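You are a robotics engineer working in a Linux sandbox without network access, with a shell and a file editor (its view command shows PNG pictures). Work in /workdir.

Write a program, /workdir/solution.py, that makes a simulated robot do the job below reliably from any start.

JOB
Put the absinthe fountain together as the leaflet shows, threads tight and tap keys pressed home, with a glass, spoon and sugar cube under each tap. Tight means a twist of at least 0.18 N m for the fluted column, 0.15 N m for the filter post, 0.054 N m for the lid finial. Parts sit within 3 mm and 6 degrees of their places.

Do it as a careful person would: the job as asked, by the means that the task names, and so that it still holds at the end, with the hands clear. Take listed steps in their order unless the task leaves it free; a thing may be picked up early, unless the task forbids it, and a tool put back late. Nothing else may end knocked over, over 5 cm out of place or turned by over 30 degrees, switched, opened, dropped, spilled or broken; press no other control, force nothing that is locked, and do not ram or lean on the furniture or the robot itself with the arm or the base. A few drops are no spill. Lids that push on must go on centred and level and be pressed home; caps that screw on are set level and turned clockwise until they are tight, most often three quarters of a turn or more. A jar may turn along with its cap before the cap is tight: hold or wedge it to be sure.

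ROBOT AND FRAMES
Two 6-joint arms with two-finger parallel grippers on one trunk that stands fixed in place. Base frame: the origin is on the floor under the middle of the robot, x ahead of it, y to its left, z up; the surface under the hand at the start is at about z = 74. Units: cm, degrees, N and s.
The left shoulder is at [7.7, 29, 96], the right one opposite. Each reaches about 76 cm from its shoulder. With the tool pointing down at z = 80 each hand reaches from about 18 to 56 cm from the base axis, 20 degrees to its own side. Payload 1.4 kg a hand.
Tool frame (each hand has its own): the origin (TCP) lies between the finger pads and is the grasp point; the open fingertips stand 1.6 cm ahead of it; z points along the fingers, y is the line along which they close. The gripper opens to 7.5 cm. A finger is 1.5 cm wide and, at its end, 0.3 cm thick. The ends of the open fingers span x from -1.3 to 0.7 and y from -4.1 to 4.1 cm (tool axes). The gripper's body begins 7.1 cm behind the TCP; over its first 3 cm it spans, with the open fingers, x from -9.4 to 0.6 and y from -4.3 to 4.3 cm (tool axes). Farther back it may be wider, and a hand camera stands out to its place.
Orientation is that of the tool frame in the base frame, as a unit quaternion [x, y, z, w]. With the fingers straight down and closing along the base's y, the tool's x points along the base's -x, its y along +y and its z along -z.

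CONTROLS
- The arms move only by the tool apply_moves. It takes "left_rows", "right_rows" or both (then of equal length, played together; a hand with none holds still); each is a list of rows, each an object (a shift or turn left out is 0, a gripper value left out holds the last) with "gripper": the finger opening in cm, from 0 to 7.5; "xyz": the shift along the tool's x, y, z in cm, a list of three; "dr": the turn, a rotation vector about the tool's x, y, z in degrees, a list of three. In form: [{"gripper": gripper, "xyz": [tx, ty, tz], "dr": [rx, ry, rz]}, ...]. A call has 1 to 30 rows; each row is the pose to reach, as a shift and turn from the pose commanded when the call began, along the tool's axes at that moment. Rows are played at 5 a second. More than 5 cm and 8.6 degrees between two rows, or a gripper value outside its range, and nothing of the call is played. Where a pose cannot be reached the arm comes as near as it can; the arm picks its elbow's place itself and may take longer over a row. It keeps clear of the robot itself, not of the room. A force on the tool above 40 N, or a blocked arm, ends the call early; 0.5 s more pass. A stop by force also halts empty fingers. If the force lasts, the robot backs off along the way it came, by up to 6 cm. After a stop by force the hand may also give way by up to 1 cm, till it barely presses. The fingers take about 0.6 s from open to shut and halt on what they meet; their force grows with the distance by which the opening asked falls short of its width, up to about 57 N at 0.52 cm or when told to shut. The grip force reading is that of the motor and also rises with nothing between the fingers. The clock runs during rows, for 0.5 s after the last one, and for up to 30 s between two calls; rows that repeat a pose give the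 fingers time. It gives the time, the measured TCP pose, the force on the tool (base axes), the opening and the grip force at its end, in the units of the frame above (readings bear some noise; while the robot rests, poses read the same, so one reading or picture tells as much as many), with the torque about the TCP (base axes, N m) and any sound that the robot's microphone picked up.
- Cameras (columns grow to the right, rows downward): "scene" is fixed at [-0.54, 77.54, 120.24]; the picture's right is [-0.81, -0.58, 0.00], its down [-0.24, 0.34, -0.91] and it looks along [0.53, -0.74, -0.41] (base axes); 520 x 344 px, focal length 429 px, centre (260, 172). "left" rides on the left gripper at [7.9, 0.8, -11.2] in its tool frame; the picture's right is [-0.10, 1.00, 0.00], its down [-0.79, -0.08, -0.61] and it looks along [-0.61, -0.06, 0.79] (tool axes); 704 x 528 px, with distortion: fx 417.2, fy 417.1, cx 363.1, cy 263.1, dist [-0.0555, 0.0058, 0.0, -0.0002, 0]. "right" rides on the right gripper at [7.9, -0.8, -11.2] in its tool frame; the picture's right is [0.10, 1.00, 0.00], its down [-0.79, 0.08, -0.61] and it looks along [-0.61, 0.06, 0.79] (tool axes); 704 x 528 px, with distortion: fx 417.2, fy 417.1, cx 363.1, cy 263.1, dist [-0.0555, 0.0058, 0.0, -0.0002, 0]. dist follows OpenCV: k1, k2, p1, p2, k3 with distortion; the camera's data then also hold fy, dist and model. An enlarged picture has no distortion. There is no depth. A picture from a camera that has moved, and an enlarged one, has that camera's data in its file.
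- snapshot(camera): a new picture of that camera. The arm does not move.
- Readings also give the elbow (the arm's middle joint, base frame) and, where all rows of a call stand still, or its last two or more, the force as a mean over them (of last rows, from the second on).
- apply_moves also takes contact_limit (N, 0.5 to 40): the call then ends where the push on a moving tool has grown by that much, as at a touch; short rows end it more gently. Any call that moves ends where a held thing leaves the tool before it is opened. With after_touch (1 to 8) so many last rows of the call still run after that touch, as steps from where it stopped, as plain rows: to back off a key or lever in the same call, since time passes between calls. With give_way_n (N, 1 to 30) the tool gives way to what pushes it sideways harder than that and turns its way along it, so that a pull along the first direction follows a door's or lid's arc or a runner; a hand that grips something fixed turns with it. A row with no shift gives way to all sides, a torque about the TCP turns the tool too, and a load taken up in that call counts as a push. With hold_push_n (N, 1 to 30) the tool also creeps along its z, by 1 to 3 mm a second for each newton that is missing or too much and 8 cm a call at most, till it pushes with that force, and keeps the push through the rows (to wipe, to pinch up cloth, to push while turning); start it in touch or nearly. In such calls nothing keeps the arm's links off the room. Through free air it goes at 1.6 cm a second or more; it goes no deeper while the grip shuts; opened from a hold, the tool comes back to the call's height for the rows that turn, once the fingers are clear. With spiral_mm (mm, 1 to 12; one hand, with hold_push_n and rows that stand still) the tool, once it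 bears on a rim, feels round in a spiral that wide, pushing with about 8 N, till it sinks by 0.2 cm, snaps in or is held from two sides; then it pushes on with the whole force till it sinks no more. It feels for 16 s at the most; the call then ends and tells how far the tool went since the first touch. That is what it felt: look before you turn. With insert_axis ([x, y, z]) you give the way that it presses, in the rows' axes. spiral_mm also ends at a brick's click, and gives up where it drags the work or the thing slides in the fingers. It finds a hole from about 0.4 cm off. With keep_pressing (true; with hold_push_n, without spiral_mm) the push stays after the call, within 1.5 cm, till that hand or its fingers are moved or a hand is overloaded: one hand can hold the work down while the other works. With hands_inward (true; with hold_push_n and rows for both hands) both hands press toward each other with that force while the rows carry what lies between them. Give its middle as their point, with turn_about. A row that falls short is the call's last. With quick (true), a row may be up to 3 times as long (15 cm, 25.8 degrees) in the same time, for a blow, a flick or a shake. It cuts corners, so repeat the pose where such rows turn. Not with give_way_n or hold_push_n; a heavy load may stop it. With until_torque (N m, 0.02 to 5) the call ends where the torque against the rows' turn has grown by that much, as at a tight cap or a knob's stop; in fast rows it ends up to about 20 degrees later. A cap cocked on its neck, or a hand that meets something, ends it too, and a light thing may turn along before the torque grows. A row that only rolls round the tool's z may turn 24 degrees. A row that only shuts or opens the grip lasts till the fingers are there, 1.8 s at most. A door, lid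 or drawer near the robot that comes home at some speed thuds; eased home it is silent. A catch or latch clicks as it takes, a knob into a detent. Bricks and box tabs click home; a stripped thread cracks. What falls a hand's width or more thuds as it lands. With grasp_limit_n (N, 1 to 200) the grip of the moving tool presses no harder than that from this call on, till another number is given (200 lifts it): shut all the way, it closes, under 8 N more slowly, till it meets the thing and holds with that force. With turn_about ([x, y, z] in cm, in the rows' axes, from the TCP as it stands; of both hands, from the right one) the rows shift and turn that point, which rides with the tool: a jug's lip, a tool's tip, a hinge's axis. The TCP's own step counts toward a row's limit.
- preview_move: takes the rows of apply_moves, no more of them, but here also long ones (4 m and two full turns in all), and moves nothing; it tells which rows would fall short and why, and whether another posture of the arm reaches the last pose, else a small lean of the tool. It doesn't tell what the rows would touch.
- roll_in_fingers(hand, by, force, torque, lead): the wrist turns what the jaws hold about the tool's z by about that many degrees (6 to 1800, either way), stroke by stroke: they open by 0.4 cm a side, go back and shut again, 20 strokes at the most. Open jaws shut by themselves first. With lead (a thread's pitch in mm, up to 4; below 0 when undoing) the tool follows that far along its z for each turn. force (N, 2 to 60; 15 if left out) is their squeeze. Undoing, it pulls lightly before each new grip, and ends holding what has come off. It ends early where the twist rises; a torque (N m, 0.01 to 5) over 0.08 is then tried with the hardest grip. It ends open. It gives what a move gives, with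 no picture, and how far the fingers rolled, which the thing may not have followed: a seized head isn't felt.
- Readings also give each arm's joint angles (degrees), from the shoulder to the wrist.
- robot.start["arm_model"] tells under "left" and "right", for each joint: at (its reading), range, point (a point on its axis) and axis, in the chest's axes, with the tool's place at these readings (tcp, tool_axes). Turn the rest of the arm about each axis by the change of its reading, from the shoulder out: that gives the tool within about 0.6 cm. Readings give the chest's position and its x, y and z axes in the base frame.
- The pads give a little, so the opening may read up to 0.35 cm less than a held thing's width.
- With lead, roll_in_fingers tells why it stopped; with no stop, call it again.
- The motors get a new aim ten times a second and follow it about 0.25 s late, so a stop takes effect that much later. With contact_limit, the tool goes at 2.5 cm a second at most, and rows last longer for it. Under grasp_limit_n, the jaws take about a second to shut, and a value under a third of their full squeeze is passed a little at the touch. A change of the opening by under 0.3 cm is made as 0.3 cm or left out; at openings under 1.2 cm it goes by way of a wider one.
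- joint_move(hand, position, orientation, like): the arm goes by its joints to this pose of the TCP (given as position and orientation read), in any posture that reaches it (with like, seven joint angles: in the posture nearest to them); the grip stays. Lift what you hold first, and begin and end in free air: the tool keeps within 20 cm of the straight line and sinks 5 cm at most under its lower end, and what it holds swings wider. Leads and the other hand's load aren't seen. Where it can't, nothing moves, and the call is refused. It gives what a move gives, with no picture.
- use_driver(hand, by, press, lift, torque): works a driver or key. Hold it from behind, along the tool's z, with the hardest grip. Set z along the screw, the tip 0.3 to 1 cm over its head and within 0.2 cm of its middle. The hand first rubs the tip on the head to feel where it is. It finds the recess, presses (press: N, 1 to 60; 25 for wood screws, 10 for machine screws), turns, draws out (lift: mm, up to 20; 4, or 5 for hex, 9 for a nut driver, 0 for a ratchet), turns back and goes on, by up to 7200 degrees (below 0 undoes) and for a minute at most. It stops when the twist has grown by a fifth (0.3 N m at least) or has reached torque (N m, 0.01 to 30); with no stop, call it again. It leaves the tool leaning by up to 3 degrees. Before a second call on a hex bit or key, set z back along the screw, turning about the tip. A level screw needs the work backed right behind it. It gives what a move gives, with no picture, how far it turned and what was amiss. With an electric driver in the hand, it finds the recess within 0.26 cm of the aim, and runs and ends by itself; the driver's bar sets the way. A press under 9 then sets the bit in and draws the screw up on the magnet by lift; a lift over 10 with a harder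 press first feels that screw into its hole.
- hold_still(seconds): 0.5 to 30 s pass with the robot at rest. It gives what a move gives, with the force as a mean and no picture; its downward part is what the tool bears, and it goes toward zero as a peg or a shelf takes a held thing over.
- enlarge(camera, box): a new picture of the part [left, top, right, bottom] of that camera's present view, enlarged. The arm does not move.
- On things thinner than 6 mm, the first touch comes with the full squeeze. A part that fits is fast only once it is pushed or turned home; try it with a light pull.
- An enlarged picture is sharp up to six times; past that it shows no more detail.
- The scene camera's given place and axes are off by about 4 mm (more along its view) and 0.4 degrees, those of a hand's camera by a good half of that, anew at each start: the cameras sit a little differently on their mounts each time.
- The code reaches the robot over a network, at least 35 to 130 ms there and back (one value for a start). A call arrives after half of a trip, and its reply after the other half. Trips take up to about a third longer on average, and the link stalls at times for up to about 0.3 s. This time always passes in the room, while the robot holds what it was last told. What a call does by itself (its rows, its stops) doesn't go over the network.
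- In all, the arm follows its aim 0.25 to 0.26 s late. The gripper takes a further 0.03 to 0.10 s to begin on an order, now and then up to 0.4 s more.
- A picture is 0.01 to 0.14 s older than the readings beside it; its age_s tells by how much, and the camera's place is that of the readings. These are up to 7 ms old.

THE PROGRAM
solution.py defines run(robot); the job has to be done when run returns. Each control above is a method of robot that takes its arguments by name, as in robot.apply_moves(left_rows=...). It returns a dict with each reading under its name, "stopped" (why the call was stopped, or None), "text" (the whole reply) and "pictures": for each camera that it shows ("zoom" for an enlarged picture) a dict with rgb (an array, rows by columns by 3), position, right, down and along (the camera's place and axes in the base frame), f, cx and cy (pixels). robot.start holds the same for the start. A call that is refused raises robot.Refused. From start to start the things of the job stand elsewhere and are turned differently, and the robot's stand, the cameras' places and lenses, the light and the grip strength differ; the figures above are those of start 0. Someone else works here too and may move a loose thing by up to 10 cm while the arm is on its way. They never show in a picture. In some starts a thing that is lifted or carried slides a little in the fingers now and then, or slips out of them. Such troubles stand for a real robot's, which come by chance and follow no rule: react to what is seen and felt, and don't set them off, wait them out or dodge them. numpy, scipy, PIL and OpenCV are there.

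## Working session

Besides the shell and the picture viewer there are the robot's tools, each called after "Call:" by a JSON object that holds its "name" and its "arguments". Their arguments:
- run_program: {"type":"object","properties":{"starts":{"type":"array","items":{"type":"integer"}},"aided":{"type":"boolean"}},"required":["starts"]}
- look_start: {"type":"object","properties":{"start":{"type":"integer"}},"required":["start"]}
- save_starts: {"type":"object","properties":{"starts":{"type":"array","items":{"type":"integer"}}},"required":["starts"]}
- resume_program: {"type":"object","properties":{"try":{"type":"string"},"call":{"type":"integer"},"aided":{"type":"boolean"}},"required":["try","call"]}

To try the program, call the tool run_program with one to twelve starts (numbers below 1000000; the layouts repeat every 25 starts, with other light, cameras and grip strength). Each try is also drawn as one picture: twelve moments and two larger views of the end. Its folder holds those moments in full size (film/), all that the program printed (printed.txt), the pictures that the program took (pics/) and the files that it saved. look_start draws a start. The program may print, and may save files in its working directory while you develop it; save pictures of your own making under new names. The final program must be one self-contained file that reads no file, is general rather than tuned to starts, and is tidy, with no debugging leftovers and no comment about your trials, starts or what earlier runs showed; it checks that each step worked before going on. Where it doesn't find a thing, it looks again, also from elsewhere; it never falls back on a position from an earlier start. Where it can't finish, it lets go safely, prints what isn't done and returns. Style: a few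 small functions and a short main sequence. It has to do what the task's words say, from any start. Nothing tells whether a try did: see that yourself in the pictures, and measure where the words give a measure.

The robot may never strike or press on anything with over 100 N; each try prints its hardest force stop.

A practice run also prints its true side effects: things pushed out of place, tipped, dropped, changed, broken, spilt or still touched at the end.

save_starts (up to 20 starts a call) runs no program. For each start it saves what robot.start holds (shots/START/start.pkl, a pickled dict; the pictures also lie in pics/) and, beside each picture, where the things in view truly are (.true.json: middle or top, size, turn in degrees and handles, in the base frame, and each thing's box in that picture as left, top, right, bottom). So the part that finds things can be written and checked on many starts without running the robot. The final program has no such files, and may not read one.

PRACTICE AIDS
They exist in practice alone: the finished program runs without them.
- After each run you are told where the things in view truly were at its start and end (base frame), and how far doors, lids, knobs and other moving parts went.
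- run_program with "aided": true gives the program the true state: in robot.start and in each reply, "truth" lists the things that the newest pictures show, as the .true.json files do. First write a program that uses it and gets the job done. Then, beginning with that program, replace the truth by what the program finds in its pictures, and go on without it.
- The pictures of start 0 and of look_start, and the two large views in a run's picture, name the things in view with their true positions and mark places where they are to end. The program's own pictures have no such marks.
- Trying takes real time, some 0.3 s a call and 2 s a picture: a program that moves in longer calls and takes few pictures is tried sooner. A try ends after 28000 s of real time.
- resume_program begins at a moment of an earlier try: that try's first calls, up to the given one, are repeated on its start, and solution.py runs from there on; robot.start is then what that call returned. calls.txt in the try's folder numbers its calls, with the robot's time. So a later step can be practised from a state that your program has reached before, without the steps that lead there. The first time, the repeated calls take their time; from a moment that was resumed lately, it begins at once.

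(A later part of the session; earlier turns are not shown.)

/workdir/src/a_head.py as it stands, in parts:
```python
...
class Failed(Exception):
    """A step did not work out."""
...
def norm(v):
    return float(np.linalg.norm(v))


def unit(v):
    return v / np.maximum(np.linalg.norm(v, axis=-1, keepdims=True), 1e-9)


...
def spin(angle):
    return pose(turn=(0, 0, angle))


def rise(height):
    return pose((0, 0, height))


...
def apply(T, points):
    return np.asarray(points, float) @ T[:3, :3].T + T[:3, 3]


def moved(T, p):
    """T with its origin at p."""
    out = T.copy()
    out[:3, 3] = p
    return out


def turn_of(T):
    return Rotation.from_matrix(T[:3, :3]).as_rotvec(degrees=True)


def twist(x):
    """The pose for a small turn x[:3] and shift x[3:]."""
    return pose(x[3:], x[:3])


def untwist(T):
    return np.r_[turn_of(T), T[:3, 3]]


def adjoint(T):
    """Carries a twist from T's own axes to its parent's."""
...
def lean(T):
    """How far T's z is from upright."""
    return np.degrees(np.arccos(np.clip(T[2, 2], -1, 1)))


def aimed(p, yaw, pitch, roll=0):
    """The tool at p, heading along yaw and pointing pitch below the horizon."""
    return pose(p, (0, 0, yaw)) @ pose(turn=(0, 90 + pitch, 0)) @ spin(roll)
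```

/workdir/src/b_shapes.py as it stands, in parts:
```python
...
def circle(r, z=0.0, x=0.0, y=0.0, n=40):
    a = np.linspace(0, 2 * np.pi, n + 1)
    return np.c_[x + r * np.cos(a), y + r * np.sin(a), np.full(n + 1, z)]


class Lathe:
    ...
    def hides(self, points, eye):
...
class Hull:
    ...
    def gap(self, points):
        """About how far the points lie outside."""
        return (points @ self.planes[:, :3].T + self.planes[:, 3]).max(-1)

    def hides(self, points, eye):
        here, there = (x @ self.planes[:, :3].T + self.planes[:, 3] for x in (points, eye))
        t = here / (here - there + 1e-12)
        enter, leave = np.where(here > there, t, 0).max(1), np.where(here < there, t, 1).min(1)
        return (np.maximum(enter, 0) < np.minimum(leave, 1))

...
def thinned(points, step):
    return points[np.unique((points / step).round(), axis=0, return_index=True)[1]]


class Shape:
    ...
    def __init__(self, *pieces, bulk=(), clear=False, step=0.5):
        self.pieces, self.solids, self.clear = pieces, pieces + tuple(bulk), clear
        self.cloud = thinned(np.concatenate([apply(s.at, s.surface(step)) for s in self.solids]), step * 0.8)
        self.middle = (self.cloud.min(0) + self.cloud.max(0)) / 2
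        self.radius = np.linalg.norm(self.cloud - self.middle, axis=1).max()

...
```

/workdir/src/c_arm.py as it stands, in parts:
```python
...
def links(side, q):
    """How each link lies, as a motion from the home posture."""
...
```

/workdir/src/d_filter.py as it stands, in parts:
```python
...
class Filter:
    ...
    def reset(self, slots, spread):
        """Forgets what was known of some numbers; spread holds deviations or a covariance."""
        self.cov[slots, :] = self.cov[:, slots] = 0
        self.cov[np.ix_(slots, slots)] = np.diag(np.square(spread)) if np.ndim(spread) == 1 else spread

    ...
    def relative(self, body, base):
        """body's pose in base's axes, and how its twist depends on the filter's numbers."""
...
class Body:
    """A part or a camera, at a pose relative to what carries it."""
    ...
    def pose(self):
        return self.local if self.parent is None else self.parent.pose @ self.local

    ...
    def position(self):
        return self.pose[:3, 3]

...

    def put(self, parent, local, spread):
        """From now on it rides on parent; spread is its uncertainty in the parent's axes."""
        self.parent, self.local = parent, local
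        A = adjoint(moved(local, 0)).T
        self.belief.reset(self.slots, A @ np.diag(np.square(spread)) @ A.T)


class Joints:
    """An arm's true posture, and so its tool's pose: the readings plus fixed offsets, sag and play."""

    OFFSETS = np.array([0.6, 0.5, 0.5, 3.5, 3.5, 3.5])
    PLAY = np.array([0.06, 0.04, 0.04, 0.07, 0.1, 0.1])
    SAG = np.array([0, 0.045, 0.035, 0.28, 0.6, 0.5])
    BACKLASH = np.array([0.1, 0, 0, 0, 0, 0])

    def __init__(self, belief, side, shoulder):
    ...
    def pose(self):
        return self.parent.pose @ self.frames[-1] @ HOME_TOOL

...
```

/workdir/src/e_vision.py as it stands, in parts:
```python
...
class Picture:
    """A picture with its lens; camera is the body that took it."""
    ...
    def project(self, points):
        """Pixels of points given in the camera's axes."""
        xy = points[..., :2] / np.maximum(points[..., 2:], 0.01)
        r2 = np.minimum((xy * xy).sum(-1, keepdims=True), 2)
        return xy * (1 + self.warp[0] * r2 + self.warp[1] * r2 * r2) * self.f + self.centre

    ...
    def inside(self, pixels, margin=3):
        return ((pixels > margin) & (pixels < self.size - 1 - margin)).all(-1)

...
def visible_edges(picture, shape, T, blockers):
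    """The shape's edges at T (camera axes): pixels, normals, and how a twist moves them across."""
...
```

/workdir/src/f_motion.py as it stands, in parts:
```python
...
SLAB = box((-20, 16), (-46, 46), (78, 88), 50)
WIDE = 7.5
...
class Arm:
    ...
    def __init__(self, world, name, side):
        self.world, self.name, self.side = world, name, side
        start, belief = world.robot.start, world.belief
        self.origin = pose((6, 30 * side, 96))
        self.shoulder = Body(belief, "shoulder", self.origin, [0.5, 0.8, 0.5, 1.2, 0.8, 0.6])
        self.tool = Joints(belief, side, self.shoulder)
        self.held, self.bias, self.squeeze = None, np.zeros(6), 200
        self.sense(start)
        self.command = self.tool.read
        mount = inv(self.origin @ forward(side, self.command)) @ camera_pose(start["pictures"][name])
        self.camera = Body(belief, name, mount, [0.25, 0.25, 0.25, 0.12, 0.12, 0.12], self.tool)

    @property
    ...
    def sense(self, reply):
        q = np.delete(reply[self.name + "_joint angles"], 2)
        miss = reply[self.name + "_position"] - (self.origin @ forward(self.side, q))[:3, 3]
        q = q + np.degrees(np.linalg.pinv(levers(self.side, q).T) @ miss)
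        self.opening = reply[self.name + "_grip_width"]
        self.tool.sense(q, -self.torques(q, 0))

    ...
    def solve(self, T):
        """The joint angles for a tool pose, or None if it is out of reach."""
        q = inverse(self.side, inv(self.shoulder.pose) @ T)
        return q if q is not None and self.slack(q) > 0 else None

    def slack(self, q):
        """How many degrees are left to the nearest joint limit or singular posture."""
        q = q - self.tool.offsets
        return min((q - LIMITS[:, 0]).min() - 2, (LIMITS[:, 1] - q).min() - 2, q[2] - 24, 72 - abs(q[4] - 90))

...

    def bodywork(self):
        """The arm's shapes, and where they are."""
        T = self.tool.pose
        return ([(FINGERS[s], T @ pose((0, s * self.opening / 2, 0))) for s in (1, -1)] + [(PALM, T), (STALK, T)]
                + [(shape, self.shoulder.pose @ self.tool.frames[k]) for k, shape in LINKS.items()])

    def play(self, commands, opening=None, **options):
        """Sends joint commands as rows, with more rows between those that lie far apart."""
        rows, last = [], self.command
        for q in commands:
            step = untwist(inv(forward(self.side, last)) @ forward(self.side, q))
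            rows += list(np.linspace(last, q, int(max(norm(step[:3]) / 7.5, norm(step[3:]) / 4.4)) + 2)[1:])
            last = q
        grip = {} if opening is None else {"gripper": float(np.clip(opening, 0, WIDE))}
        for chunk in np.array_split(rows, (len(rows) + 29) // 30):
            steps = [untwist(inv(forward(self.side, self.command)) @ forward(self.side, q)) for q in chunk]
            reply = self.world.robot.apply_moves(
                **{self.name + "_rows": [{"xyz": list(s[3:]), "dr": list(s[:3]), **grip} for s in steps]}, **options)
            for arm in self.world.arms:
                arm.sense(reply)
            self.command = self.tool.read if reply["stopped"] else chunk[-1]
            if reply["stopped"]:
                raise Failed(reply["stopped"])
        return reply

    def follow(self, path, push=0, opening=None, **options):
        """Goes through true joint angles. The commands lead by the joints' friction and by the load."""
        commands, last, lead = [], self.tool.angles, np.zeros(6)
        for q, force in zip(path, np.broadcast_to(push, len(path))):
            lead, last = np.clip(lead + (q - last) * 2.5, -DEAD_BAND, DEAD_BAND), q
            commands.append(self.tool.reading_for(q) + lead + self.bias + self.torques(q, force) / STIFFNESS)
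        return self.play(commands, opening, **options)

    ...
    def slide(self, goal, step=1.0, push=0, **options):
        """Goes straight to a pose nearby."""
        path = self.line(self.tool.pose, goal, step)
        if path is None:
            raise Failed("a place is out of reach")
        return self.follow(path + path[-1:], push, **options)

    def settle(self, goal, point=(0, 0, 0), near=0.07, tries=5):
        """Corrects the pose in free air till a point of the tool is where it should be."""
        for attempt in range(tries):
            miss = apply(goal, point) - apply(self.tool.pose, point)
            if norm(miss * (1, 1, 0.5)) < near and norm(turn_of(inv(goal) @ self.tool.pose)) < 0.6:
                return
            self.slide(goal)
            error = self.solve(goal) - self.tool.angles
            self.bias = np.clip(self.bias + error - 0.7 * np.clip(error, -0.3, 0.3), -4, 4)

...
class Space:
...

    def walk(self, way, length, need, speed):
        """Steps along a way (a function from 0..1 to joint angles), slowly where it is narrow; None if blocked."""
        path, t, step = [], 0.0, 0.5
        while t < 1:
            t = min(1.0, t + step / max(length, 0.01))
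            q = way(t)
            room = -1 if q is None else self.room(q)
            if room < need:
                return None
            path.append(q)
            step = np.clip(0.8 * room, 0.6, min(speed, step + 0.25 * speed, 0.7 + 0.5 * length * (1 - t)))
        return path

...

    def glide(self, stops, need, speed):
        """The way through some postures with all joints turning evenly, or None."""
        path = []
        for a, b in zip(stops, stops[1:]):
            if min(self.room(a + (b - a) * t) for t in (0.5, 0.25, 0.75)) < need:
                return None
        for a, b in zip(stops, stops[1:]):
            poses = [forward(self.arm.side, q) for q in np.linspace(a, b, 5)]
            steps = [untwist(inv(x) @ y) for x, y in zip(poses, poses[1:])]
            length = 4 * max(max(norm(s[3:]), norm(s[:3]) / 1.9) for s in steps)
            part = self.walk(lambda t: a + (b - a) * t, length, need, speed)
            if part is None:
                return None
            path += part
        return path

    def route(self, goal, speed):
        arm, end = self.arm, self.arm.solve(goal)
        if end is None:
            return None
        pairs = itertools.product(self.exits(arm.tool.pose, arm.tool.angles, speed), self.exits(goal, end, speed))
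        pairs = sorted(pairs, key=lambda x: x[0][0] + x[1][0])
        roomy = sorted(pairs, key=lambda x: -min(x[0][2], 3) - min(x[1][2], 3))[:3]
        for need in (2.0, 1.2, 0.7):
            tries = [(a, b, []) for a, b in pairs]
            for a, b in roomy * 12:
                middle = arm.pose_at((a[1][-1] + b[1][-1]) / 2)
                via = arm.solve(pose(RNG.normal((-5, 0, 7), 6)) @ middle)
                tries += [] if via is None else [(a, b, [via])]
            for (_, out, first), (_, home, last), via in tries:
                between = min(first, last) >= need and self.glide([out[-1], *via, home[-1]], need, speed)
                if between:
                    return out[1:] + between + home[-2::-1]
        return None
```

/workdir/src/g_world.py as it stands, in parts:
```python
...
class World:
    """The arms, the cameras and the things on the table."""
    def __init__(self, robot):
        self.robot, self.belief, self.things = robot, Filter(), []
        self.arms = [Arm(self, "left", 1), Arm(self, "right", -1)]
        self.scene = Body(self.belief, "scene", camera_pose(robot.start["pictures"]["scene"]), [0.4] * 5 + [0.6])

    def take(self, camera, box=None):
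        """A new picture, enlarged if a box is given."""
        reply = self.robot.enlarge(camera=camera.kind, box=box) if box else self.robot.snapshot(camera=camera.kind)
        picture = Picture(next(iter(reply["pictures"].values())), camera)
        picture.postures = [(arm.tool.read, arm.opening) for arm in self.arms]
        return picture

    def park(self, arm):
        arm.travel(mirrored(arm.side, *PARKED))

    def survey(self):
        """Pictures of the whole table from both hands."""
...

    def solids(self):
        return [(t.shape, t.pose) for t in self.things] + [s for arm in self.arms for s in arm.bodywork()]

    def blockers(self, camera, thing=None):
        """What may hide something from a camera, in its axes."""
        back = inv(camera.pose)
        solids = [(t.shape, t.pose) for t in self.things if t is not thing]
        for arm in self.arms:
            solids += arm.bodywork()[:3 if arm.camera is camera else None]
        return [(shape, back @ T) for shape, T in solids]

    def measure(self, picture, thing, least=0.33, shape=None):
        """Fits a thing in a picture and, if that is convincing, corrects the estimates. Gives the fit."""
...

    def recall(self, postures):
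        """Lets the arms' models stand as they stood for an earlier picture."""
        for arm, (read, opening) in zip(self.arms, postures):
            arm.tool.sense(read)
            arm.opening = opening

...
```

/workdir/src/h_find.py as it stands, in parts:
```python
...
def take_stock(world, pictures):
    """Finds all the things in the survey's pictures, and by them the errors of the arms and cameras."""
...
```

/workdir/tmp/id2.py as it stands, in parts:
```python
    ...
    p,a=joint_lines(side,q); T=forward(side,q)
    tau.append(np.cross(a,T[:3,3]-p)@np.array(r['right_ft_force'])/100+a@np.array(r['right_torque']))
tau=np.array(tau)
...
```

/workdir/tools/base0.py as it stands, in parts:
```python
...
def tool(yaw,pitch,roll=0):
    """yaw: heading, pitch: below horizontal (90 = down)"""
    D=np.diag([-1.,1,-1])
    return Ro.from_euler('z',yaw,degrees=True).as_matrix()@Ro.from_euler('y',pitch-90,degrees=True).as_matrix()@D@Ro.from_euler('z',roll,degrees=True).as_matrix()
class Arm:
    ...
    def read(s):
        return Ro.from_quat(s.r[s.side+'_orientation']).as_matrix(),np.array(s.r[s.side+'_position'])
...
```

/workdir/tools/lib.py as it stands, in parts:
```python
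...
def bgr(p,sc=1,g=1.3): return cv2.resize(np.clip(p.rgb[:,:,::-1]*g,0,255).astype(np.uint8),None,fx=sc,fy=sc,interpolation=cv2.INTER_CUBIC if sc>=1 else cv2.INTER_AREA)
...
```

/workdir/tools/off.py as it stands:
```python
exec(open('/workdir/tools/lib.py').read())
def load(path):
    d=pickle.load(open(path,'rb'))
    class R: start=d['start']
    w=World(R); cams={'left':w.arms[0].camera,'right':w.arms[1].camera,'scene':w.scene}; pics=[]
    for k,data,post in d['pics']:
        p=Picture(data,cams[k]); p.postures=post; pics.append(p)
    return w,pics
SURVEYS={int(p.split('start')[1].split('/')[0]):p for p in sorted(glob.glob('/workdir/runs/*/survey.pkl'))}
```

```bash
cd /workdir; python3 - <<'E'
s=open('src/b_shapes.py').read()
s=s.replace('''        self.pieces, self.solids, self.clear = pieces, pieces + tuple(bulk), clear
''','''        self.pieces, self.solids, self.clear = pieces, pieces + tuple(bulk), clear
        self.round = len(self.solids) == 1 and isinstance(self.solids[0], Lathe)
''')
open('src/b_shapes.py','w').write(s)

s=open('src/d_filter.py').read()
s=s[:s.index('    def put(self')]+'''    def doubt(self, spread):
        """The covariance of its twist for turns round its middle and shifts, given in its parent's axes."""
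        A = adjoint(pose(self.shape.middle) @ moved(inv(self.local), 0))
        if self.shape.round:
            A[2] = 0
        return A @ np.diag(np.square(spread)) @ A.T

    def put(self, parent, local, spread):
        """From now on it rides on parent, about there."""
        self.parent, self.local = parent, local
        self.belief.reset(self.slots, self.doubt(spread))

    def loosen(self, spread):
        self.belief.cov[np.ix_(self.slots, self.slots)] += self.doubt(spread)

    def hand_over(self, parent):
        """From now on it rides on parent, where it is believed to be."""
        self.local, H = self.belief.relative(self, parent)
        self.parent, F = parent, np.eye(len(self.belief.cov))
        F[self.slots] = H
        self.belief.cov = F @ self.belief.cov @ F.T


'''+s[s.index('class Joints'):]
open('src/d_filter.py','w').write(s)

s=open('src/f_motion.py').read()
s=s.replace('''        self.camera = Body(belief, name, mount, [0.25, 0.25, 0.25, 0.12, 0.12, 0.12], self.tool)
''','''        self.camera = Body(belief, name, mount, [0.25, 0.25, 0.25, 0.12, 0.12, 0.12], self.tool)
''')
s=s[:s.index('    def settle(self')]+'''    def glide(self, goal, step=1.0):
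        """Goes straight to a pose in free air."""
        self.slide(goal, step)
        self.trim(self.solve(goal))

    def trim(self, wanted):
        """Learns from what a move in free air has left over."""
        error = wanted - self.tool.angles
        self.bias = np.clip(self.bias + error - 0.7 * np.clip(error, -0.3, 0.3), -5, 5)

    def settle(self, goal, point=(0, 0, 0), near=0.07, tries=5):
        """Corrects the pose in free air till a point of the tool is where it should be."""
        for _ in range(tries):
            miss = apply(goal, point) - apply(self.tool.pose, point)
            if norm(miss * (1, 1, 0.5)) < near and norm(turn_of(inv(goal) @ self.tool.pose)) < 0.7:
                return
            self.glide(goal)

    def grip(self, opening, squeeze=None, rows=2):
        self.squeeze = squeeze or self.squeeze
        self.play([self.command] * rows, opening, grasp_limit_n=self.squeeze)

    def travel(self, goal, opening=None, speed=4.0):
        """Goes to a pose by a way that keeps clear of everything."""
        path = Space(self, opening).route(goal, speed)
        if path is None:
            raise Failed("found no free way")
        self.follow(path + path[-1:], opening=opening)
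        self.trim(path[-1])


class Space:
    """What one arm has to keep clear of, with the hand opened that far and carrying a load."""

    def __init__(self, arm, opening=None, touching=(), alone=False):
        self.arm = arm
        things = [t for t in arm.world.things if t is not arm.held]
        other = [apply(T, shape.cloud) for shape, T in ([] if alone else arm.other.bodywork())]
        self.trees = [cKDTree(np.concatenate([apply(t.pose, t.shape.cloud) for t in things if t not in spared]
                                             + other + [np.zeros((1, 3))]), balanced_tree=False, compact_nodes=False)
                      for spared in (touching, ())]
        self.openings = [arm.opening] + ([] if opening is None or abs(opening - arm.opening) < 0.3 else [opening])
        self.load = np.zeros((0, 4))
        if arm.held:
            self.load = np.pad(apply(arm.held.local, thinned(arm.held.shape.cloud, 0.6)), ((0, 0), (0, 1)))

    def room(self, q, openings=None):
        """The least distance to anything, up to 5 cm. The fingers and their load may meet what they are to touch."""
        frames, room = self.arm.shoulder.pose @ links(self.arm.side, q), 5.0
        T = frames[-1] @ HOME_TOOL
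        fingers = [(FINGER_BALLS + (0, w / 2, 0, 0)) * (1, s, 1, 1) for w in openings or self.openings for s in (1, -1)]
        groups = [(T, np.concatenate(fingers + [self.load]))], [(T, PALM_BALLS)] + [(frames[k], b) for k, b in LINK_BALLS.items()]
        for tree, group in zip(self.trees, groups):
            points = np.concatenate([apply(T, b[:, :3]) for T, b in group])
            radii = np.concatenate([b[:, 3] for _, b in group])
            gaps = np.minimum(tree.query(points, eps=0.15, distance_upper_bound=room + 1.5)[0], SLAB.gap(points) - 0.3)
            room = min(room, (np.minimum(gaps, points[:, 2] - TABLE + 0.9 * (radii < 0.2)) - radii).min())
        return room

'''+s[s.index('    def walk(self'):]
s=s.replace("def glide(self, stops","def sweep(self, stops").replace("self.glide([out","self.sweep([out")
open('src/f_motion.py','w').write(s)

s=open('src/g_world.py').read()
s=s.replace('''[0.4] * 5 + [0.6])
''','''[0.4] * 5 + [0.6])
        for camera in [self.scene] + [arm.camera for arm in self.arms]:
            camera.lens = Picture(robot.start["pictures"][camera.kind], camera)
''')
s=s.replace('''    def solids(self):
        return [(t.shape, t.pose) for t in self.things] + [s for arm in self.arms for s in arm.bodywork()]

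''','')
s=s.replace('''    def recall(self''','''    def shown(self, camera, points, thing=None):
        """Where some points are in a camera's view; those outside it or hidden by an arm are left out."""
        seen = apply(inv(camera.pose), points)
        keep = camera.lens.inside(camera.lens.project(seen)) & (seen[:, 2] > 3)
        for shape, T in self.blockers(camera)[len(self.things):]:
            keep[keep] = ~shape.hides(apply(inv(T), seen[keep]), inv(T)[:3, 3])
        return camera.lens.project(seen[keep]), seen[keep, 2]

    def look(self, cameras, things, focus, margin=0.8):
        """Measures things in enlarged pictures of the room round some points. Gives each thing's best score."""
        scores = dict.fromkeys(things, 0.0)
        for camera in cameras:
            pixels, depths = self.shown(camera, focus)
            if len(pixels) > 0.2 * len(focus):
                size = camera.lens.size
                share = np.clip(((np.ptp(pixels, axis=0) + 2 * margin * camera.lens.f / depths.mean()) / size).max(), 0.14, 1)
                corner = np.clip((pixels.min(0) + pixels.max(0) - share * size) / 2, 0, size * (1 - share))
                picture = self.take(camera, [int(v) for v in np.r_[corner, corner + share * size]])
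                for thing in things:
                    scores[thing] = max(scores[thing], self.measure(picture, thing).score)
        return scores

    def recall(self''')
open('src/g_world.py','w').write(s)
E
cat > src/k_plan.py <<'E'


# ---------------------------------------------------------------- choosing grips

class Hold:
    """How a kind of part is held: at which point, with the fingertips how far beyond it, and how hard."""

    def __init__(self, point, depth, width, squeeze, pitches, yaws=(0,), period=15, spare=2.0, upward=False):
        self.point, self.depth, self.width, self.squeeze = point, depth, width, squeeze
        self.pitches, self.yaws, self.period, self.upward = pitches, yaws, period, upward
        self.opening = min(WIDE, width + spare)

    def grip(self, pitch, yaw):
        """The tool's pose in the part's axes."""
        return aimed(self.point, yaw, pitch) @ pose((0.45 * self.depth - 0.22, 0, self.depth - 1.6))

    def away(self, T, distance=3.5):
        """The tool's pose T, drawn back from the part."""
        return rise(distance) @ T if self.upward else rise(0.15 * distance) @ T @ rise(-distance)


# The pitches are listed from the best liked on.
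HOLDS = {
    "foot": Hold((0, 0, 2.05), 0.6, 2.6, 25, (55, 65, 48, 75, 42, 85)),
    "column": Hold((0, 0, 10.3), 0.9, 2.8, 30, (45, 38, 52, 30, 60, 20)),
    "knop": Hold((0, 0, 1.15), 0.6, 3.2, 15, (55, 48, 62, 42, 72)),
    "crosspiece": Hold((0, 0, 2.4), 0.7, 3.4, 40, (55, 48, 65, 40, 75), (0, 18, -18, 33, -33), 180, 1.6),
    "gasket": Hold((0, 0, 0.5), 0.3, 3.6, 6, (50, 42, 60, 70, 36)),
    "bowl": Hold((0, 4.3, 8.4), 1.0, 0.5, 15, (35, 42, 28, 50, 22), (0, 180), spare=1.8, upward=True),
    "post": Hold((0, 0, 6.9), 0.6, 2.6, 30, (40, 35, 48, 56), (90, -90), spare=1.2, upward=True),
    "lid": Hold((0, 0, 3.1), 0.6, 1.8, 35, (42, 36, 48, 32, 56)),
    "finial": Hold((0, 0, 0.7), 0.7, 2.3, 20, (0, 10, -10, 20, 30), (90, -90), spare=1.6),
    "key": Hold((0, 0, 2.35), 0.35, 2.2, 30, (0, 10, -10, 20, 30, -20), (90, -90), 180, 1.6),
    "saucer": Hold((0, 0, 1.4), 0.6, 5.8, 15, (42, 48, 38, 55)),
    "glass": Hold((0, 0, 7.5), 1.2, 5.2, 12, (15, 20, 10, 25, 30)),
    "spoon": Hold((7.0, 0, 0.1), 0.7, 1.1, 20, (45, 38, 52, 60, 70), (180,), 360),
    "sugar": Hold((0, 0, 1.1), 0.4, 1.6, 6, (42, 36, 48, 55), period=90, spare=1.6),
}


def merit(space, hold, T, opening, lift):
    """How good it is to have the tool at T, to draw it back from there and to lift it; None if that can't be done."""
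    arm = space.arm
    postures = [arm.solve(X) for X in (T, hold.away(T), rise(lift) @ T)]
    if any(q is None for q in postures):
        return None
    room = 1.5
    for q, width in zip(postures, (opening, opening, hold.width)):
        room = min(room, space.room(q, [width]))
        if room < 0.25:
            return None
    return np.log(room) + np.log(min(25, 2 + min(arm.slack(q) for q in postures)) / 25) - 0.004 * abs(postures[0][4] - 90)


def best_turn(space, hold, T, grip, opening, lift, turns):
    """The best way round for a part at T to be held in that grip, as (merit, turn), or None."""
    rated = [(merit(space, hold, T @ spin(turn) @ grip, opening, lift), turn) for turn in turns]
    return max((x for x in rated if x[0] is not None), default=None)


def plan_carry(world, thing, goal, lift, base, pitches=None):
    """The best (merit, arm, grip, turn at the goal) with which one hand takes a thing to its goal, or None."""
    hold, plans = HOLDS[thing.kind], []
    turns = range(0, 360, hold.period)
    for arm in world.arms:
        start, end = Space(arm, touching=[thing], alone=True), Space(arm, touching=[thing, base], alone=True)
        for (rank, pitch), yaw in itertools.product(enumerate(pitches or hold.pitches), hold.yaws):
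            grip = hold.grip(pitch, yaw)
            first = best_turn(start, hold, thing.pose, grip, hold.opening, 2.5, turns if lean(thing.pose) < 30 else [0])
            last = first and best_turn(end, hold, goal, grip, hold.width + 1, lift, turns if lean(goal) < 30 else [0])
            if last:
                plans.append((first[0] + last[0] - 0.12 * rank, arm, spin(first[1]) @ grip, last[1] - first[1]))
    return max(plans, key=lambda plan: plan[0], default=None)
E
cat > tmp/plan.py <<'E'
exec(open('/workdir/tools/off.py').read())
import sys
def stock(s):
    w,pics=load(SURVEYS[s]); w.recall(pics[0].postures)
    for k,T in pickle.load(open(f'tmp/det{s}.pkl','rb')): w.things.append(Body(w.belief,k,T,np.zeros(6)))
    pl=w.things[0]
    if pl.pose[1,0]<0: pl.local=pl.local@spin(180)
    return w
GO=[('foot',0,1.6,4.4),('column',0,3.8,2.2),('knop',0,14.4,8),('crosspiece',0,16,6.4),('gasket',0,19,3.4),('bowl',0,19.5,3),('post',0,19.9,2.5),('lid',0,27.9,1.6),('finial',0,31.3,2),
('key',10,17.7,2.3),('key',-10,17.7,2.3),('saucer',10,1.3,1.2),('saucer',-10,1.3,1.2),('glass',10,1.6,1.8),('glass',-10,1.6,1.8),('spoon',10,12.1,.8),('spoon',-10,12.1,.8),('sugar',10,12.3,.8),('sugar',-10,12.3,.8)]
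if __name__=='__main__':
  for s in map(int,sys.argv[1:]):
    w=stock(s); pl=w.things[0]; done=[]; base=pl; t=time.time(); out=''
    for k,x,z,lift in GO:
        th=[t for t in w.things if t.kind==k and t not in done]; th=max(th,key=lambda t:t.position[1]*np.sign(x))
        goal=pl.pose@pose((x,0,z))@spin(90*(k=='spoon'))
        if x: base=min([t for t in done if t.kind=={'key':'crosspiece','glass':'saucer','spoon':'glass','sugar':'spoon'}.get(k)] or [pl],key=lambda t:norm(t.position-goal[:3,3]))
        p=plan_carry(w,th,goal,lift,base)
        out+=' %s:%s'%(k[:4],'NONE' if p is None else '%s%.0f/%.1f'%(p[1].name[0],np.degrees(np.arcsin(-p[2][2,2])),p[0]))
        th.local=goal; done.append(th); base=th
    print(s,'%.0fs'%(time.time()-t),out)
E
export OMP_NUM_THREADS=1 OPENBLAS_NUM_THREADS=1; (python3 tmp/plan.py 0 1 4 6 & python3 tmp/plan.py 8 13 34 42; wait)
```

```text
8 2s  foot:l42/0.0 colu:l38/0.4 knop:NONE cros:NONE gask:l36/-1.3 bowl:l22/0.3 post:NONE lid:NONE fini:r-0/0.5 key:NONE key:NONE sauc:NONE sauc:NONE glas:r25/0.1 glas:r25/0.3 spoo:r52/-2.2 spoo:r52/-1.2 suga:NONE suga:NONE
13 2s  foot:r55/0.8 colu:r38/0.7 knop:r55/0.4 cros:r48/-1.6 gask:r50/0.8 bowl:l22/0.1 post:NONE lid:r42/0.7 fini:NONE key:l-10/-2.5 key:NONE sauc:NONE sauc:NONE glas:r25/-0.6 glas:r25/0.3 spoo:NONE spoo:NONE suga:NONE suga:NONE
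34 2s  foot:l42/0.3 colu:l45/0.6 knop:l48/-1.3 cros:r48/0.4 gask:r50/0.7 bowl:l35/0.8 post:NONE lid:l42/0.7 fini:r10/0.2 key:NONE key:l-0/-0.3 sauc:NONE sauc:NONE glas:l25/-0.1 glas:r25/0.3 spoo:NONE spoo:r60/-1.4 suga:NONE suga:NONE
42 2s  foot:r55/0.8 colu:r20/0.1 knop:r55/0.4 cros:l48/0.3 gask:r50/0.8 bowl:l35/0.8 post:NONE lid:l42/0.7 fini:NONE key:NONE key:NONE sauc:NONE sauc:NONE glas:l20/-0.5 glas:r25/0.2 spoo:r60/-1.0 spoo:r52/-0.9 suga:NONE suga:NONE
0 2s  foot:l55/0.8 colu:l45/0.5 knop:NONE cros:l55/0.7 gask:l50/0.8 bowl:l35/0.8 post:NONE lid:l42/0.8 fini:NONE key:l10/-0.6 key:NONE sauc:NONE sauc:NONE glas:r20/-0.7 glas:r25/0.3 spoo:NONE spoo:r60/-1.9 suga:NONE suga:NONE
1 2s  foot:r55/0.8 colu:r38/0.7 knop:r55/0.5 cros:r40/-0.4 gask:r50/0.8 bowl:r28/0.5 post:NONE lid:r42/0.8 fini:r-0/0.5 key:l-0/-0.0 key:NONE sauc:NONE sauc:NONE glas:l20/0.2 glas:r25/0.3 spoo:NONE spoo:NONE suga:NONE suga:NONE
4 2s  foot:r55/0.8 colu:NONE knop:l55/-0.3 cros:NONE gask:l50/0.7 bowl:r35/0.8 post:NONE lid:l42/0.8 fini:NONE key:l10/-1.5 key:NONE sauc:NONE sauc:NONE glas:l20/-0.6 glas:r25/-0.3 spoo:NONE spoo:NONE suga:NONE suga:NONE
6 2s  foot:r55/0.8 colu:r38/0.4 knop:l55/0.4 cros:NONE gask:l50/0.8 bowl:l35/0.8 post:NONE lid:l42/0.8 fini:NONE key:l10/-1.2 key:NONE sauc:NONE sauc:NONE glas:l25/-0.3 glas:r25/-1.2 spoo:NONE spoo:NONE suga:NONE suga:NONE
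```

```bash
cd /workdir; python3 - <<'E'
s=open('src/f_motion.py').read()
a=s.index('    def bodywork(self)'); b=s.index('    def play(self')
s=s[:a]+'''    def bodywork(self, q=None):
        """The arm's shapes, and where they are now or in another posture."""
        frames = self.shoulder.pose @ (self.tool.frames if q is None else links(self.side, q))
        T = frames[-1] @ HOME_TOOL
        return ([(FINGERS[s], T @ pose((0, s * self.opening / 2, 0))) for s in (1, -1)] + [(PALM, T), (STALK, T)]
                + [(shape, frames[k]) for k, shape in LINKS.items()])

'''+s[b:]
s=s.replace('''touching=(), alone=False):''','''touching=(), postures=(None,)):''')
s=s.replace('''        other = [apply(T, shape.cloud) for shape, T in ([] if alone else arm.other.bodywork())]
''','''        other = [apply(T, shape.cloud) for q in postures for shape, T in arm.other.bodywork(q)]
''')
s=s.replace('''"""What one arm has to keep clear of, with the hand opened that far and carrying a load."""''','''"""What one arm has to keep clear of: the things, and the other arm in some postures (None: as it stands)."""''')
open('src/f_motion.py','w').write(s)
s=open('src/k_plan.py').read()
s=s.replace("alone=True","postures=()")
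s+='''

def lookouts(arm, point):
    """Tool poses from which the hand's camera sees a point, each with the direction in which it looks."""
    for yaw, slope, far in itertools.product(range(-120, 121, 15), (12, 25, 40), (26, 34, 42)):
        sight = aimed(point, yaw, slope)[:3, 2]
        T = aimed((0, 0, 0), yaw, slope + 24)
        yield moved(T, point - far * sight - (T @ arm.camera.local)[:3, 3]), sight


def watch(world, worker, point, tools):
    """Takes the other arm out of the way of some tool poses, to where it sees a point from aside of the first."""
    arm, postures = worker.other, [q for q in map(worker.solve, tools) if q is not None]
    space, ahead = Space(arm, postures=postures), unit(point - (tools[0] @ worker.camera.local)[:3, 3])
    solids = [(t.shape, t.pose) for t in world.things if t.kind == "leaflet"] + worker.bodywork(postures[0])
    spots = point + circle(1.2, n=8)[:-1]

    def worth(T):
        q, camera = arm.solve(T), T @ arm.camera.local
        if q is None or arm.slack(q) < 2 or space.room(q) < 4:
            return 0
        seen = arm.camera.lens.project(apply(inv(camera), point))
        hidden = np.any([shape.hides(apply(inv(X), spots), apply(inv(X), camera[:3, 3])) for shape, X in solids], 0)
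        sight = point - camera[:3, 3]
        return ((0.1 + norm(np.cross(unit(sight), ahead))) * (1 - hidden.mean()) * (30 / norm(sight)) ** 0.4
                * (0.6 + 0.4 * norm(unit(sight)[:2])) * (40 < seen[0] < 660 and 40 < seen[1] < 260))

    rated = sorted(((worth(T), T) for T, _ in lookouts(arm, point)), key=lambda x: -x[0])
    if worth(arm.tool.pose) > 0.85 * rated[0][0]:
        return
    for T in [T for value, T in rated[:12:4] if value > 0.3]:
        try:
            return arm.travel(T, 0)
        except Failed:
            world.park(worker)
    world.park(arm)
'''
open('src/k_plan.py','w').write(s)
E
cat > src/m_hands.py <<'E'


# ---------------------------------------------------------------- picking and placing

def points_of(thing):
    return apply(thing.pose, thing.shape.cloud[::len(thing.shape.cloud) // 150 + 1])


def pick(world, arm, thing, grip):
    """Takes a thing in that grip and lifts it."""
    hold = HOLDS[thing.kind]
    arm.travel(hold.away(thing.pose @ grip), hold.opening)
    thing.loosen([0, 0, 1, 0.15, 0.15, 0])
    if world.look([arm.camera], [thing], points_of(thing))[thing] < 0.33:
        raise Failed(f"the {thing.kind} is not where it was")
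    arm.glide(hold.away(thing.pose @ grip, 1))
    world.look([arm.camera], [thing], points_of(thing))
    arm.settle(thing.pose @ grip, near=0.12, tries=3)
    arm.grip(0, hold.squeeze)
    if abs(arm.opening - hold.width) > 0.6:
        raise Failed(f"missed the {thing.kind}")
    thing.hand_over(arm.tool)
    thing.loosen([1.5, 1.5, 2, 0.08, 0.15, 0.08])
    arm.held = thing
    arm.slide(rise(2.5) @ arm.tool.pose, 0.5)
    world.look([arm.camera], [thing], points_of(thing))


def align(world, arm, base, seat, height, near):
    """Brings the held thing to that height over its seat on the base."""
    thing = arm.held
    for _ in range(4):
        above = base.pose @ rise(height) @ seat
        focus = np.r_[above[:3, 3] + circle(2.2, 1.2, n=12), above[:3, 3] + circle(2.2, -1.8, n=12)]
        world.look([arm.camera, arm.other.camera], [base, thing], focus)
        above = base.pose @ rise(height) @ seat
        miss = apply(inv(above), thing.position)
        if norm(miss[:2]) < near and abs(miss[2]) < 0.3 and norm(turn_of(inv(above) @ thing.pose)) < 1.5:
            return
        arm.settle(above @ inv(thing.local), thing.local[:3, 3], near * 0.7)


def lower(arm, base, seat, height, push, step=0.25):
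    """Lowers the held thing to that height over its seat; gives the height that it got to."""
    arm.slide(base.pose @ rise(height) @ seat @ inv(arm.held.local), step, push)
    return (inv(base.pose) @ arm.held.pose)[2, 3] - seat[2, 3]


def insert(world, arm, base, seat, entry):
    """Threads the held thing onto its seat, from the height at which the two first meet."""
    thing = arm.held
    arm.travel(base.pose @ rise(entry + 1) @ seat @ inv(thing.local))
    thing.loosen([2, 2, 2, 0.15, 0.05, 0.15])
    for attempt in range(6):
        align(world, arm, base, seat, entry + 0.35, 0.08)
        if lower(arm, base, seat, max(0, entry - 0.9), 1.5) < entry - 0.4:
            if lower(arm, base, seat, 0, 3, 0.4) < 0.3:
                return
        arm.slide(base.pose @ rise(entry + 0.5) @ seat @ inv(thing.local), 0.4)
        thing.loosen([1, 1, 1, 0.08, 0.04, 0.08])
    raise Failed(f"the {thing.kind} does not go in")


def release(world, arm, base, seat):
    """Lets go of the held thing, which is to stay at its seat on the base, and draws back."""
    thing, hold = arm.held, HOLDS[arm.held.kind]
    thing.put(base, seat, [0.7, 0.7, 2, 0.1, 0.1, 0.15])
    arm.held = None
    arm.follow([arm.tool.angles])
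    arm.grip(min(WIDE, hold.width + 1))
    arm.glide(hold.away(arm.tool.pose), 0.7)
    return world.look([arm.camera, arm.other.camera], [base, thing], points_of(thing))[thing]


def carry(world, thing, base, seat, entry):
    plan = plan_carry(world, thing, base.pose @ seat, entry + 1, base)
    if plan is None:
        raise Failed(f"can't reach the {thing.kind}")
    _, arm, grip, turn = plan
    seat = seat @ spin(turn)
    goal = base.pose @ seat
    watch(world, arm, goal[:3, 3] + entry * UP, [rise(entry) @ goal @ grip, goal @ grip, thing.pose @ grip])
    pick(world, arm, thing, grip)
    insert(world, arm, base, seat, entry)
    return arm, seat
E
cat > tools/dev.py <<'E'
exec(open('/workdir/tools/lib.py').read())
import traceback, io
DEV=dict(calls=0,pics=0,log=None,t0=time.time(),rt=0,truth=None,save=True,last=None)
def log(*a):
    if DEV['log'] is None: DEV['log']=open('log.txt','w')
    print('[%d]'%DEV['calls'],*a,file=DEV['log'],flush=True)
class Rec:
    def __init__(s,robot): s.r=robot; s.start=robot.start; s.Refused=robot.Refused
    def __getattr__(s,n):
        def f(**k):
            t=time.time()
            try: r=getattr(s.r,n)(**k)
            finally: DEV['calls']+=1; DEV['rt']+=time.time()-t
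            if 'truth' in r: DEV['truth']=r['truth']
            if n in('snapshot','enlarge'): DEV['pics']+=1
            else:
                DEV['last']=r
                for line in r['text'].splitlines():
                    if any(w in line.lower() for w in('sound','heard','click','thud','crack','stopp')): log('TEXT',line)
            return r
        return f
class Pick(pickle.Pickler):
    def persistent_id(s,o):
        if isinstance(o,Shape): return ([k for k,v in SHAPES.items() if v is o]+['none'])[0]
        if isinstance(o,Rec): return 'robot'
class Unp(pickle.Unpickler):
    def persistent_load(s,k): return s.robot if k=='robot' else SHAPES.get(k)
    def find_class(s,m,n): return globals()[n] if n in ('World','Arm','Body','Joints','Filter','Picture','Job') else super().find_class(m,n)
def checkpoint(w,name):
    import types
    m=sys.modules.setdefault(World.__module__,types.ModuleType(World.__module__))
    for c in(World,Arm,Body,Joints,Filter,Picture): setattr(m,c.__name__,c)
    key=tuple(round(float(v),2) for a in('left','right') for v in DEV['last'][a+'_position'])
    with open('ck_%s_%d.pkl'%(name,DEV['calls']),'wb') as f: pickle.dump((key,DEV['calls'],DEV['last']['time_s']),f); Pick(f).dump(w)
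    log('CHECKPOINT',name); print('ck',name,DEV['calls'],end='; ')
def resume(robot):
    key=np.array([v for a in('left','right') for v in robot.start.get(a+'_position',[0]*3)])
    for p in sorted(glob.glob('/workdir/runs/*/ck_*.pkl'),reverse=True):
        with open(p,'rb') as f:
            k,n,t=pickle.load(f)
            if abs(key-k).max()<.05:
                u=Unp(f); u.robot=robot; w=u.load(); DEV['calls']=n; DEV['last']=robot.start; print('resumed',p[14:]); return w
    raise SystemExit('no checkpoint')
def mark(w,name):
    r=w.robot.hold_still(seconds=.5)
    for a in w.arms: a.sense(r)
    checkpoint(w,name)
_measure=World.measure
def measure(w,picture,thing,*a,**k):
    before=inv(picture.camera.pose)@thing.pose
    fit=_measure(w,picture,thing,*a,**k)
    if not hasattr(picture,'free') and DEV['save']:
        if not hasattr(picture,'im'): picture.im=bgr(picture); picture.n=DEV['calls']; picture.fits=[]
        bl=w.blockers(picture.camera,thing)
        px=visible_edges(picture,thing.shape,fit.pose,bl)[0]
        for u in px: cv2.circle(picture.im,tuple((u*16).astype(int)),22,(0,255,0) if fit.used else (0,0,255),-1,cv2.LINE_AA,4)
        os.makedirs('ov',exist_ok=True); cv2.imwrite('ov/%04d.jpg'%picture.n,picture.im)
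        d=apply(fit.pose,thing.shape.middle)-apply(before,thing.shape.middle)
        log('  see',picture.camera.kind,thing.kind,'%.2f n=%d'%(fit.score,fit.count),'shift',d,'turn %.1f'%norm(fit.twist[:3]))
        picture.fits.append((thing.kind,fit.pose,fit.score,[(t.kind,inv(picture.camera.pose)@t.pose) for t in w.things if t is not thing],[T for s,T in bl[-11:]]))
        with open('ov/%04d.pkl'%picture.n,'wb') as f: pickle.dump(dict(f=picture.f,centre=picture.centre,warp=picture.warp,cam=picture.camera.kind,pose=picture.camera.pose,fits=picture.fits,jpg=cv2.imencode('.jpg',picture.rgb,[1,95])[1]),f)
    return fit
World.measure=measure
def traced(name,show=lambda *a,**k:''):
    owner,attr=(globals()[name.split('.')[0]],name.split('.')[1]) if '.' in name else (None,name)
    f=getattr(owner,attr) if owner else globals()[attr]
    def g(*a,**k):
        try: r=f(*a,**k)
        except Failed as e: log(attr,'FAILED',e); raise
        log(attr,show(r,*a,**k)); return r
    setattr(owner,attr,g) if owner else globals().__setitem__(attr,g)
def miss(arm,goal): return 'miss %s %.1fdeg'%(arm.tool.pose[:3,3]-goal[:3,3],norm(turn_of(inv(goal)@arm.tool.pose)))
traced('Arm.slide',lambda r,arm,goal,*a,**k:'%s %s %s F%s'%(arm.name,miss(arm,goal),a,np.array(r[arm.name+'_ft_force'])))
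traced('Arm.travel',lambda r,arm,goal,*a,**k:'%s to %s %s'%(arm.name,goal[:3,3],miss(arm,goal)))
traced('Arm.grip',lambda r,arm,*a,**k:'%s %s -> %.2f %.1fN'%(arm.name,a,arm.opening,DEV['last'][arm.name+'_grasp_force']))
for _f in sorted(glob.glob('/workdir/tools/trace*.py')): exec(open(_f).read())
def begin(robot):
    robot=Rec(robot)
    if robot.start.get('time_s',1)>0: return resume(robot)
    w=World(robot); pics=w.survey(); take_stock(w,pics)
    r=robot.hold_still(seconds=.5)
    for a in w.arms: a.sense(r)
    pl=w.things[0]
    if pl.pose[1,0]<0: pl.put(None,pl.local@spin(180),[.1,.1,.3,.15,.15,.05])
    checkpoint(w,'stock'); return w
def guard(f):
    def run(robot):
        try: f(begin(robot))
        except Failed as e: print('FAILED',e); log(traceback.format_exc())
        print('calls',DEV['calls'],'pics',DEV['pics'],'real %.0f robot %.0f'%(time.time()-DEV['t0'],DEV['rt']))
    return run
def get(w,kind): return [t for t in w.things if t.kind==kind][0]
E
cat > tools/trace.py <<'E'
traced('lower',lambda r,arm,base,seat,h,*a:'to %.2f got %.2f lateral %s'%(h,r,(inv(base.pose@seat)@arm.held.pose)[:2,3]))
traced('align',lambda r,w,arm,base,seat,h,near:'%s'%untwist(inv(base.pose@rise(h)@seat)@arm.held.pose))
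traced('plan_carry',lambda r,w,th,*a,**k:'%s %s'%(th.kind,r and '%s pitch %.0f merit %.1f'%(r[1].name,np.degrees(np.arcsin(-r[2][2,2])),r[0])))
traced('release',lambda r,w,arm,base,seat:'score %.2f'%r)
E
cat > solution.py <<'E'
exec(open('/workdir/tools/dev.py').read())
@guard
def run(w):
    pl=get(w,'plinth'); foot=get(w,'foot')
    arm,seat=carry(w,foot,pl,rise(1.6),3.4)
    release(w,arm,pl,seat); print(untwist(foot.local))
    mark(w,'foot')
E
```

```text
(no output)
```

Call:
{"name": "run_program", "arguments": {"starts": [0,13]}}

```text
start 0: the program ran to its end; ended at 141 s after 82 calls; force stops 0; side effects: none; picture: runs/012_start0/film.png
truly, at the start (base frame, cm): marble plinth middle [54.0, 7.0, 76.5], turned -90.0 degrees; bell foot middle [43.0, 9.7, 75.1], turned 174.0 degrees; green knop middle [65.6, 1.1, 74.8], turned 30.0 degrees; tap crosspiece middle [33.5, 8.0, 75.5], turned 76.0 degrees; rubber gasket middle [42.3, -1.2, 75.6], turned -101.0 degrees; fountain bowl middle [69.8, 25.1, 78.5], turned 88.0 degrees; domed lid middle [48.4, 39.9, 76.2], turned 90.0 degrees; pewter saucer middle [37.9, -9.8, 74.7], turned 92.0 degrees; absinthe glass middle [61.0, -21.5, 79.2], turned 178.0 degrees; slotted spoon middle [34.7, -26.3, 75.6], turned -86.0 degrees; sugar cube middle [44.7, 15.4, 74.7], turned 108.0 degrees; pewter saucer middle [70.6, -23.9, 74.7], turned -114.0 degrees; absinthe glass middle [68.4, -6.5, 79.2], turned 103.0 degrees; slotted spoon middle [40.1, -25.9, 75.6], turned -86.0 degrees; sugar cube middle [66.1, 11.7, 74.7], turned -121.0 degrees; fluted column middle [37.0, 41.2, 84.6], turned -90.0 degrees
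truly, at the end (base frame, cm): marble plinth middle [54.0, 7.0, 76.5], turned -90.0 degrees; bell foot middle [54.0, 7.0, 76.7], turned 176.0 degrees; green knop middle [65.6, 1.1, 74.8], turned 30.0 degrees; tap crosspiece middle [33.5, 8.0, 75.5], turned 76.0 degrees; rubber gasket middle [42.3, -1.2, 75.6], turned -101.0 degrees; fountain bowl middle [69.8, 25.1, 78.5], turned 88.0 degrees; domed lid middle [48.4, 39.9, 76.2], turned 90.0 degrees; pewter saucer middle [37.9, -9.8, 74.7], turned 92.0 degrees; absinthe glass middle [61.0, -21.5, 79.2], turned 178.0 degrees; slotted spoon middle [34.7, -26.3, 75.6], turned -86.0 degrees; sugar cube middle [44.7, 15.4, 74.7], turned 108.0 degrees; absinthe glass middle [68.4, -6.5, 79.2], turned 103.0 degrees; slotted spoon middle [40.1, -25.9, 75.6], turned -86.0 degrees; sugar cube middle [66.1, 11.7, 74.7], turned -121.0 degrees; fluted column middle [37.0, 41.2, 84.6], turned -90.0 degrees; filter post middle [53.1, 28.5, 75.3], turned -136.0 degrees
ck stock 47; [  0.07   0.13 -90.    -0.     0.01   1.72]
ck foot 82; calls 82 pics 33 real 125 robot 102

start 13: the program ran to its end; ended at 133 s after 72 calls; force stops 0; side effects: none; picture: runs/012_start13/film.png
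truly, at the start (base frame, cm): marble plinth middle [56.5, -13.7, 76.5], turned 90.0 degrees; bell foot middle [51.1, 6.8, 75.1], turned -83.0 degrees; green knop middle [45.8, -1.1, 74.8], turned 16.0 degrees; tap crosspiece middle [30.3, -10.0, 75.5], turned -104.0 degrees; rubber gasket middle [46.4, -20.4, 75.6], turned -60.0 degrees; fountain bowl middle [79.1, 10.6, 78.5], turned 99.0 degrees; domed lid middle [51.9, 20.0, 76.2], turned -87.0 degrees; pewter saucer middle [54.4, -34.4, 74.7], turned -81.0 degrees; absinthe glass middle [66.9, -40.6, 79.2], turned -168.0 degrees; slotted spoon middle [32.8, -40.0, 75.6], turned -96.0 degrees; sugar cube middle [38.8, -12.2, 74.7], turned -62.0 degrees; pewter saucer middle [50.9, -43.9, 74.7], turned -152.0 degrees; absinthe glass middle [67.9, -22.5, 79.2], turned 116.0 degrees; slotted spoon middle [38.1, -40.6, 75.6], turned -96.0 degrees; sugar cube middle [32.1, -26.7, 74.7], turned -1.0 degrees; fluted column middle [37.0, 21.2, 84.6], turned -90.0 degrees
truly, at the end (base frame, cm): marble plinth middle [56.5, -13.7, 76.5], turned 90.0 degrees; bell foot middle [56.5, -13.7, 76.7], turned -113.0 degrees; green knop middle [45.8, -1.1, 74.8], turned 16.0 degrees; tap crosspiece middle [30.3, -10.0, 75.5], turned -104.0 degrees; rubber gasket middle [46.4, -20.4, 75.6], turned -60.0 degrees; fountain bowl middle [79.1, 10.6, 78.5], turned 99.0 degrees; domed lid middle [51.9, 20.0, 76.2], turned -87.0 degrees; pewter saucer middle [54.4, -34.4, 74.7], turned -81.0 degrees; absinthe glass middle [66.9, -40.6, 79.2], turned -168.0 degrees; slotted spoon middle [32.8, -40.0, 75.6], turned -96.0 degrees; sugar cube middle [38.8, -12.2, 74.7], turned -62.0 degrees; pewter saucer middle [50.9, -43.9, 74.7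], turned -152.0 degrees; absinthe glass middle [67.9, -22.5, 79.2], turned 116.0 degrees; slotted spoon middle [38.1, -40.6, 75.6], turned -96.0 degrees; sugar cube middle [32.1, -26.7, 74.7], turned -1.0 degrees; fluted column middle [37.0, 21.2, 84.6], turned -90.0 degrees
ck stock 46; [   0.17    0.19 -120.      0.06   -0.03    1.76]
ck foot 72; calls 72 pics 27 real 115 robot 92
```

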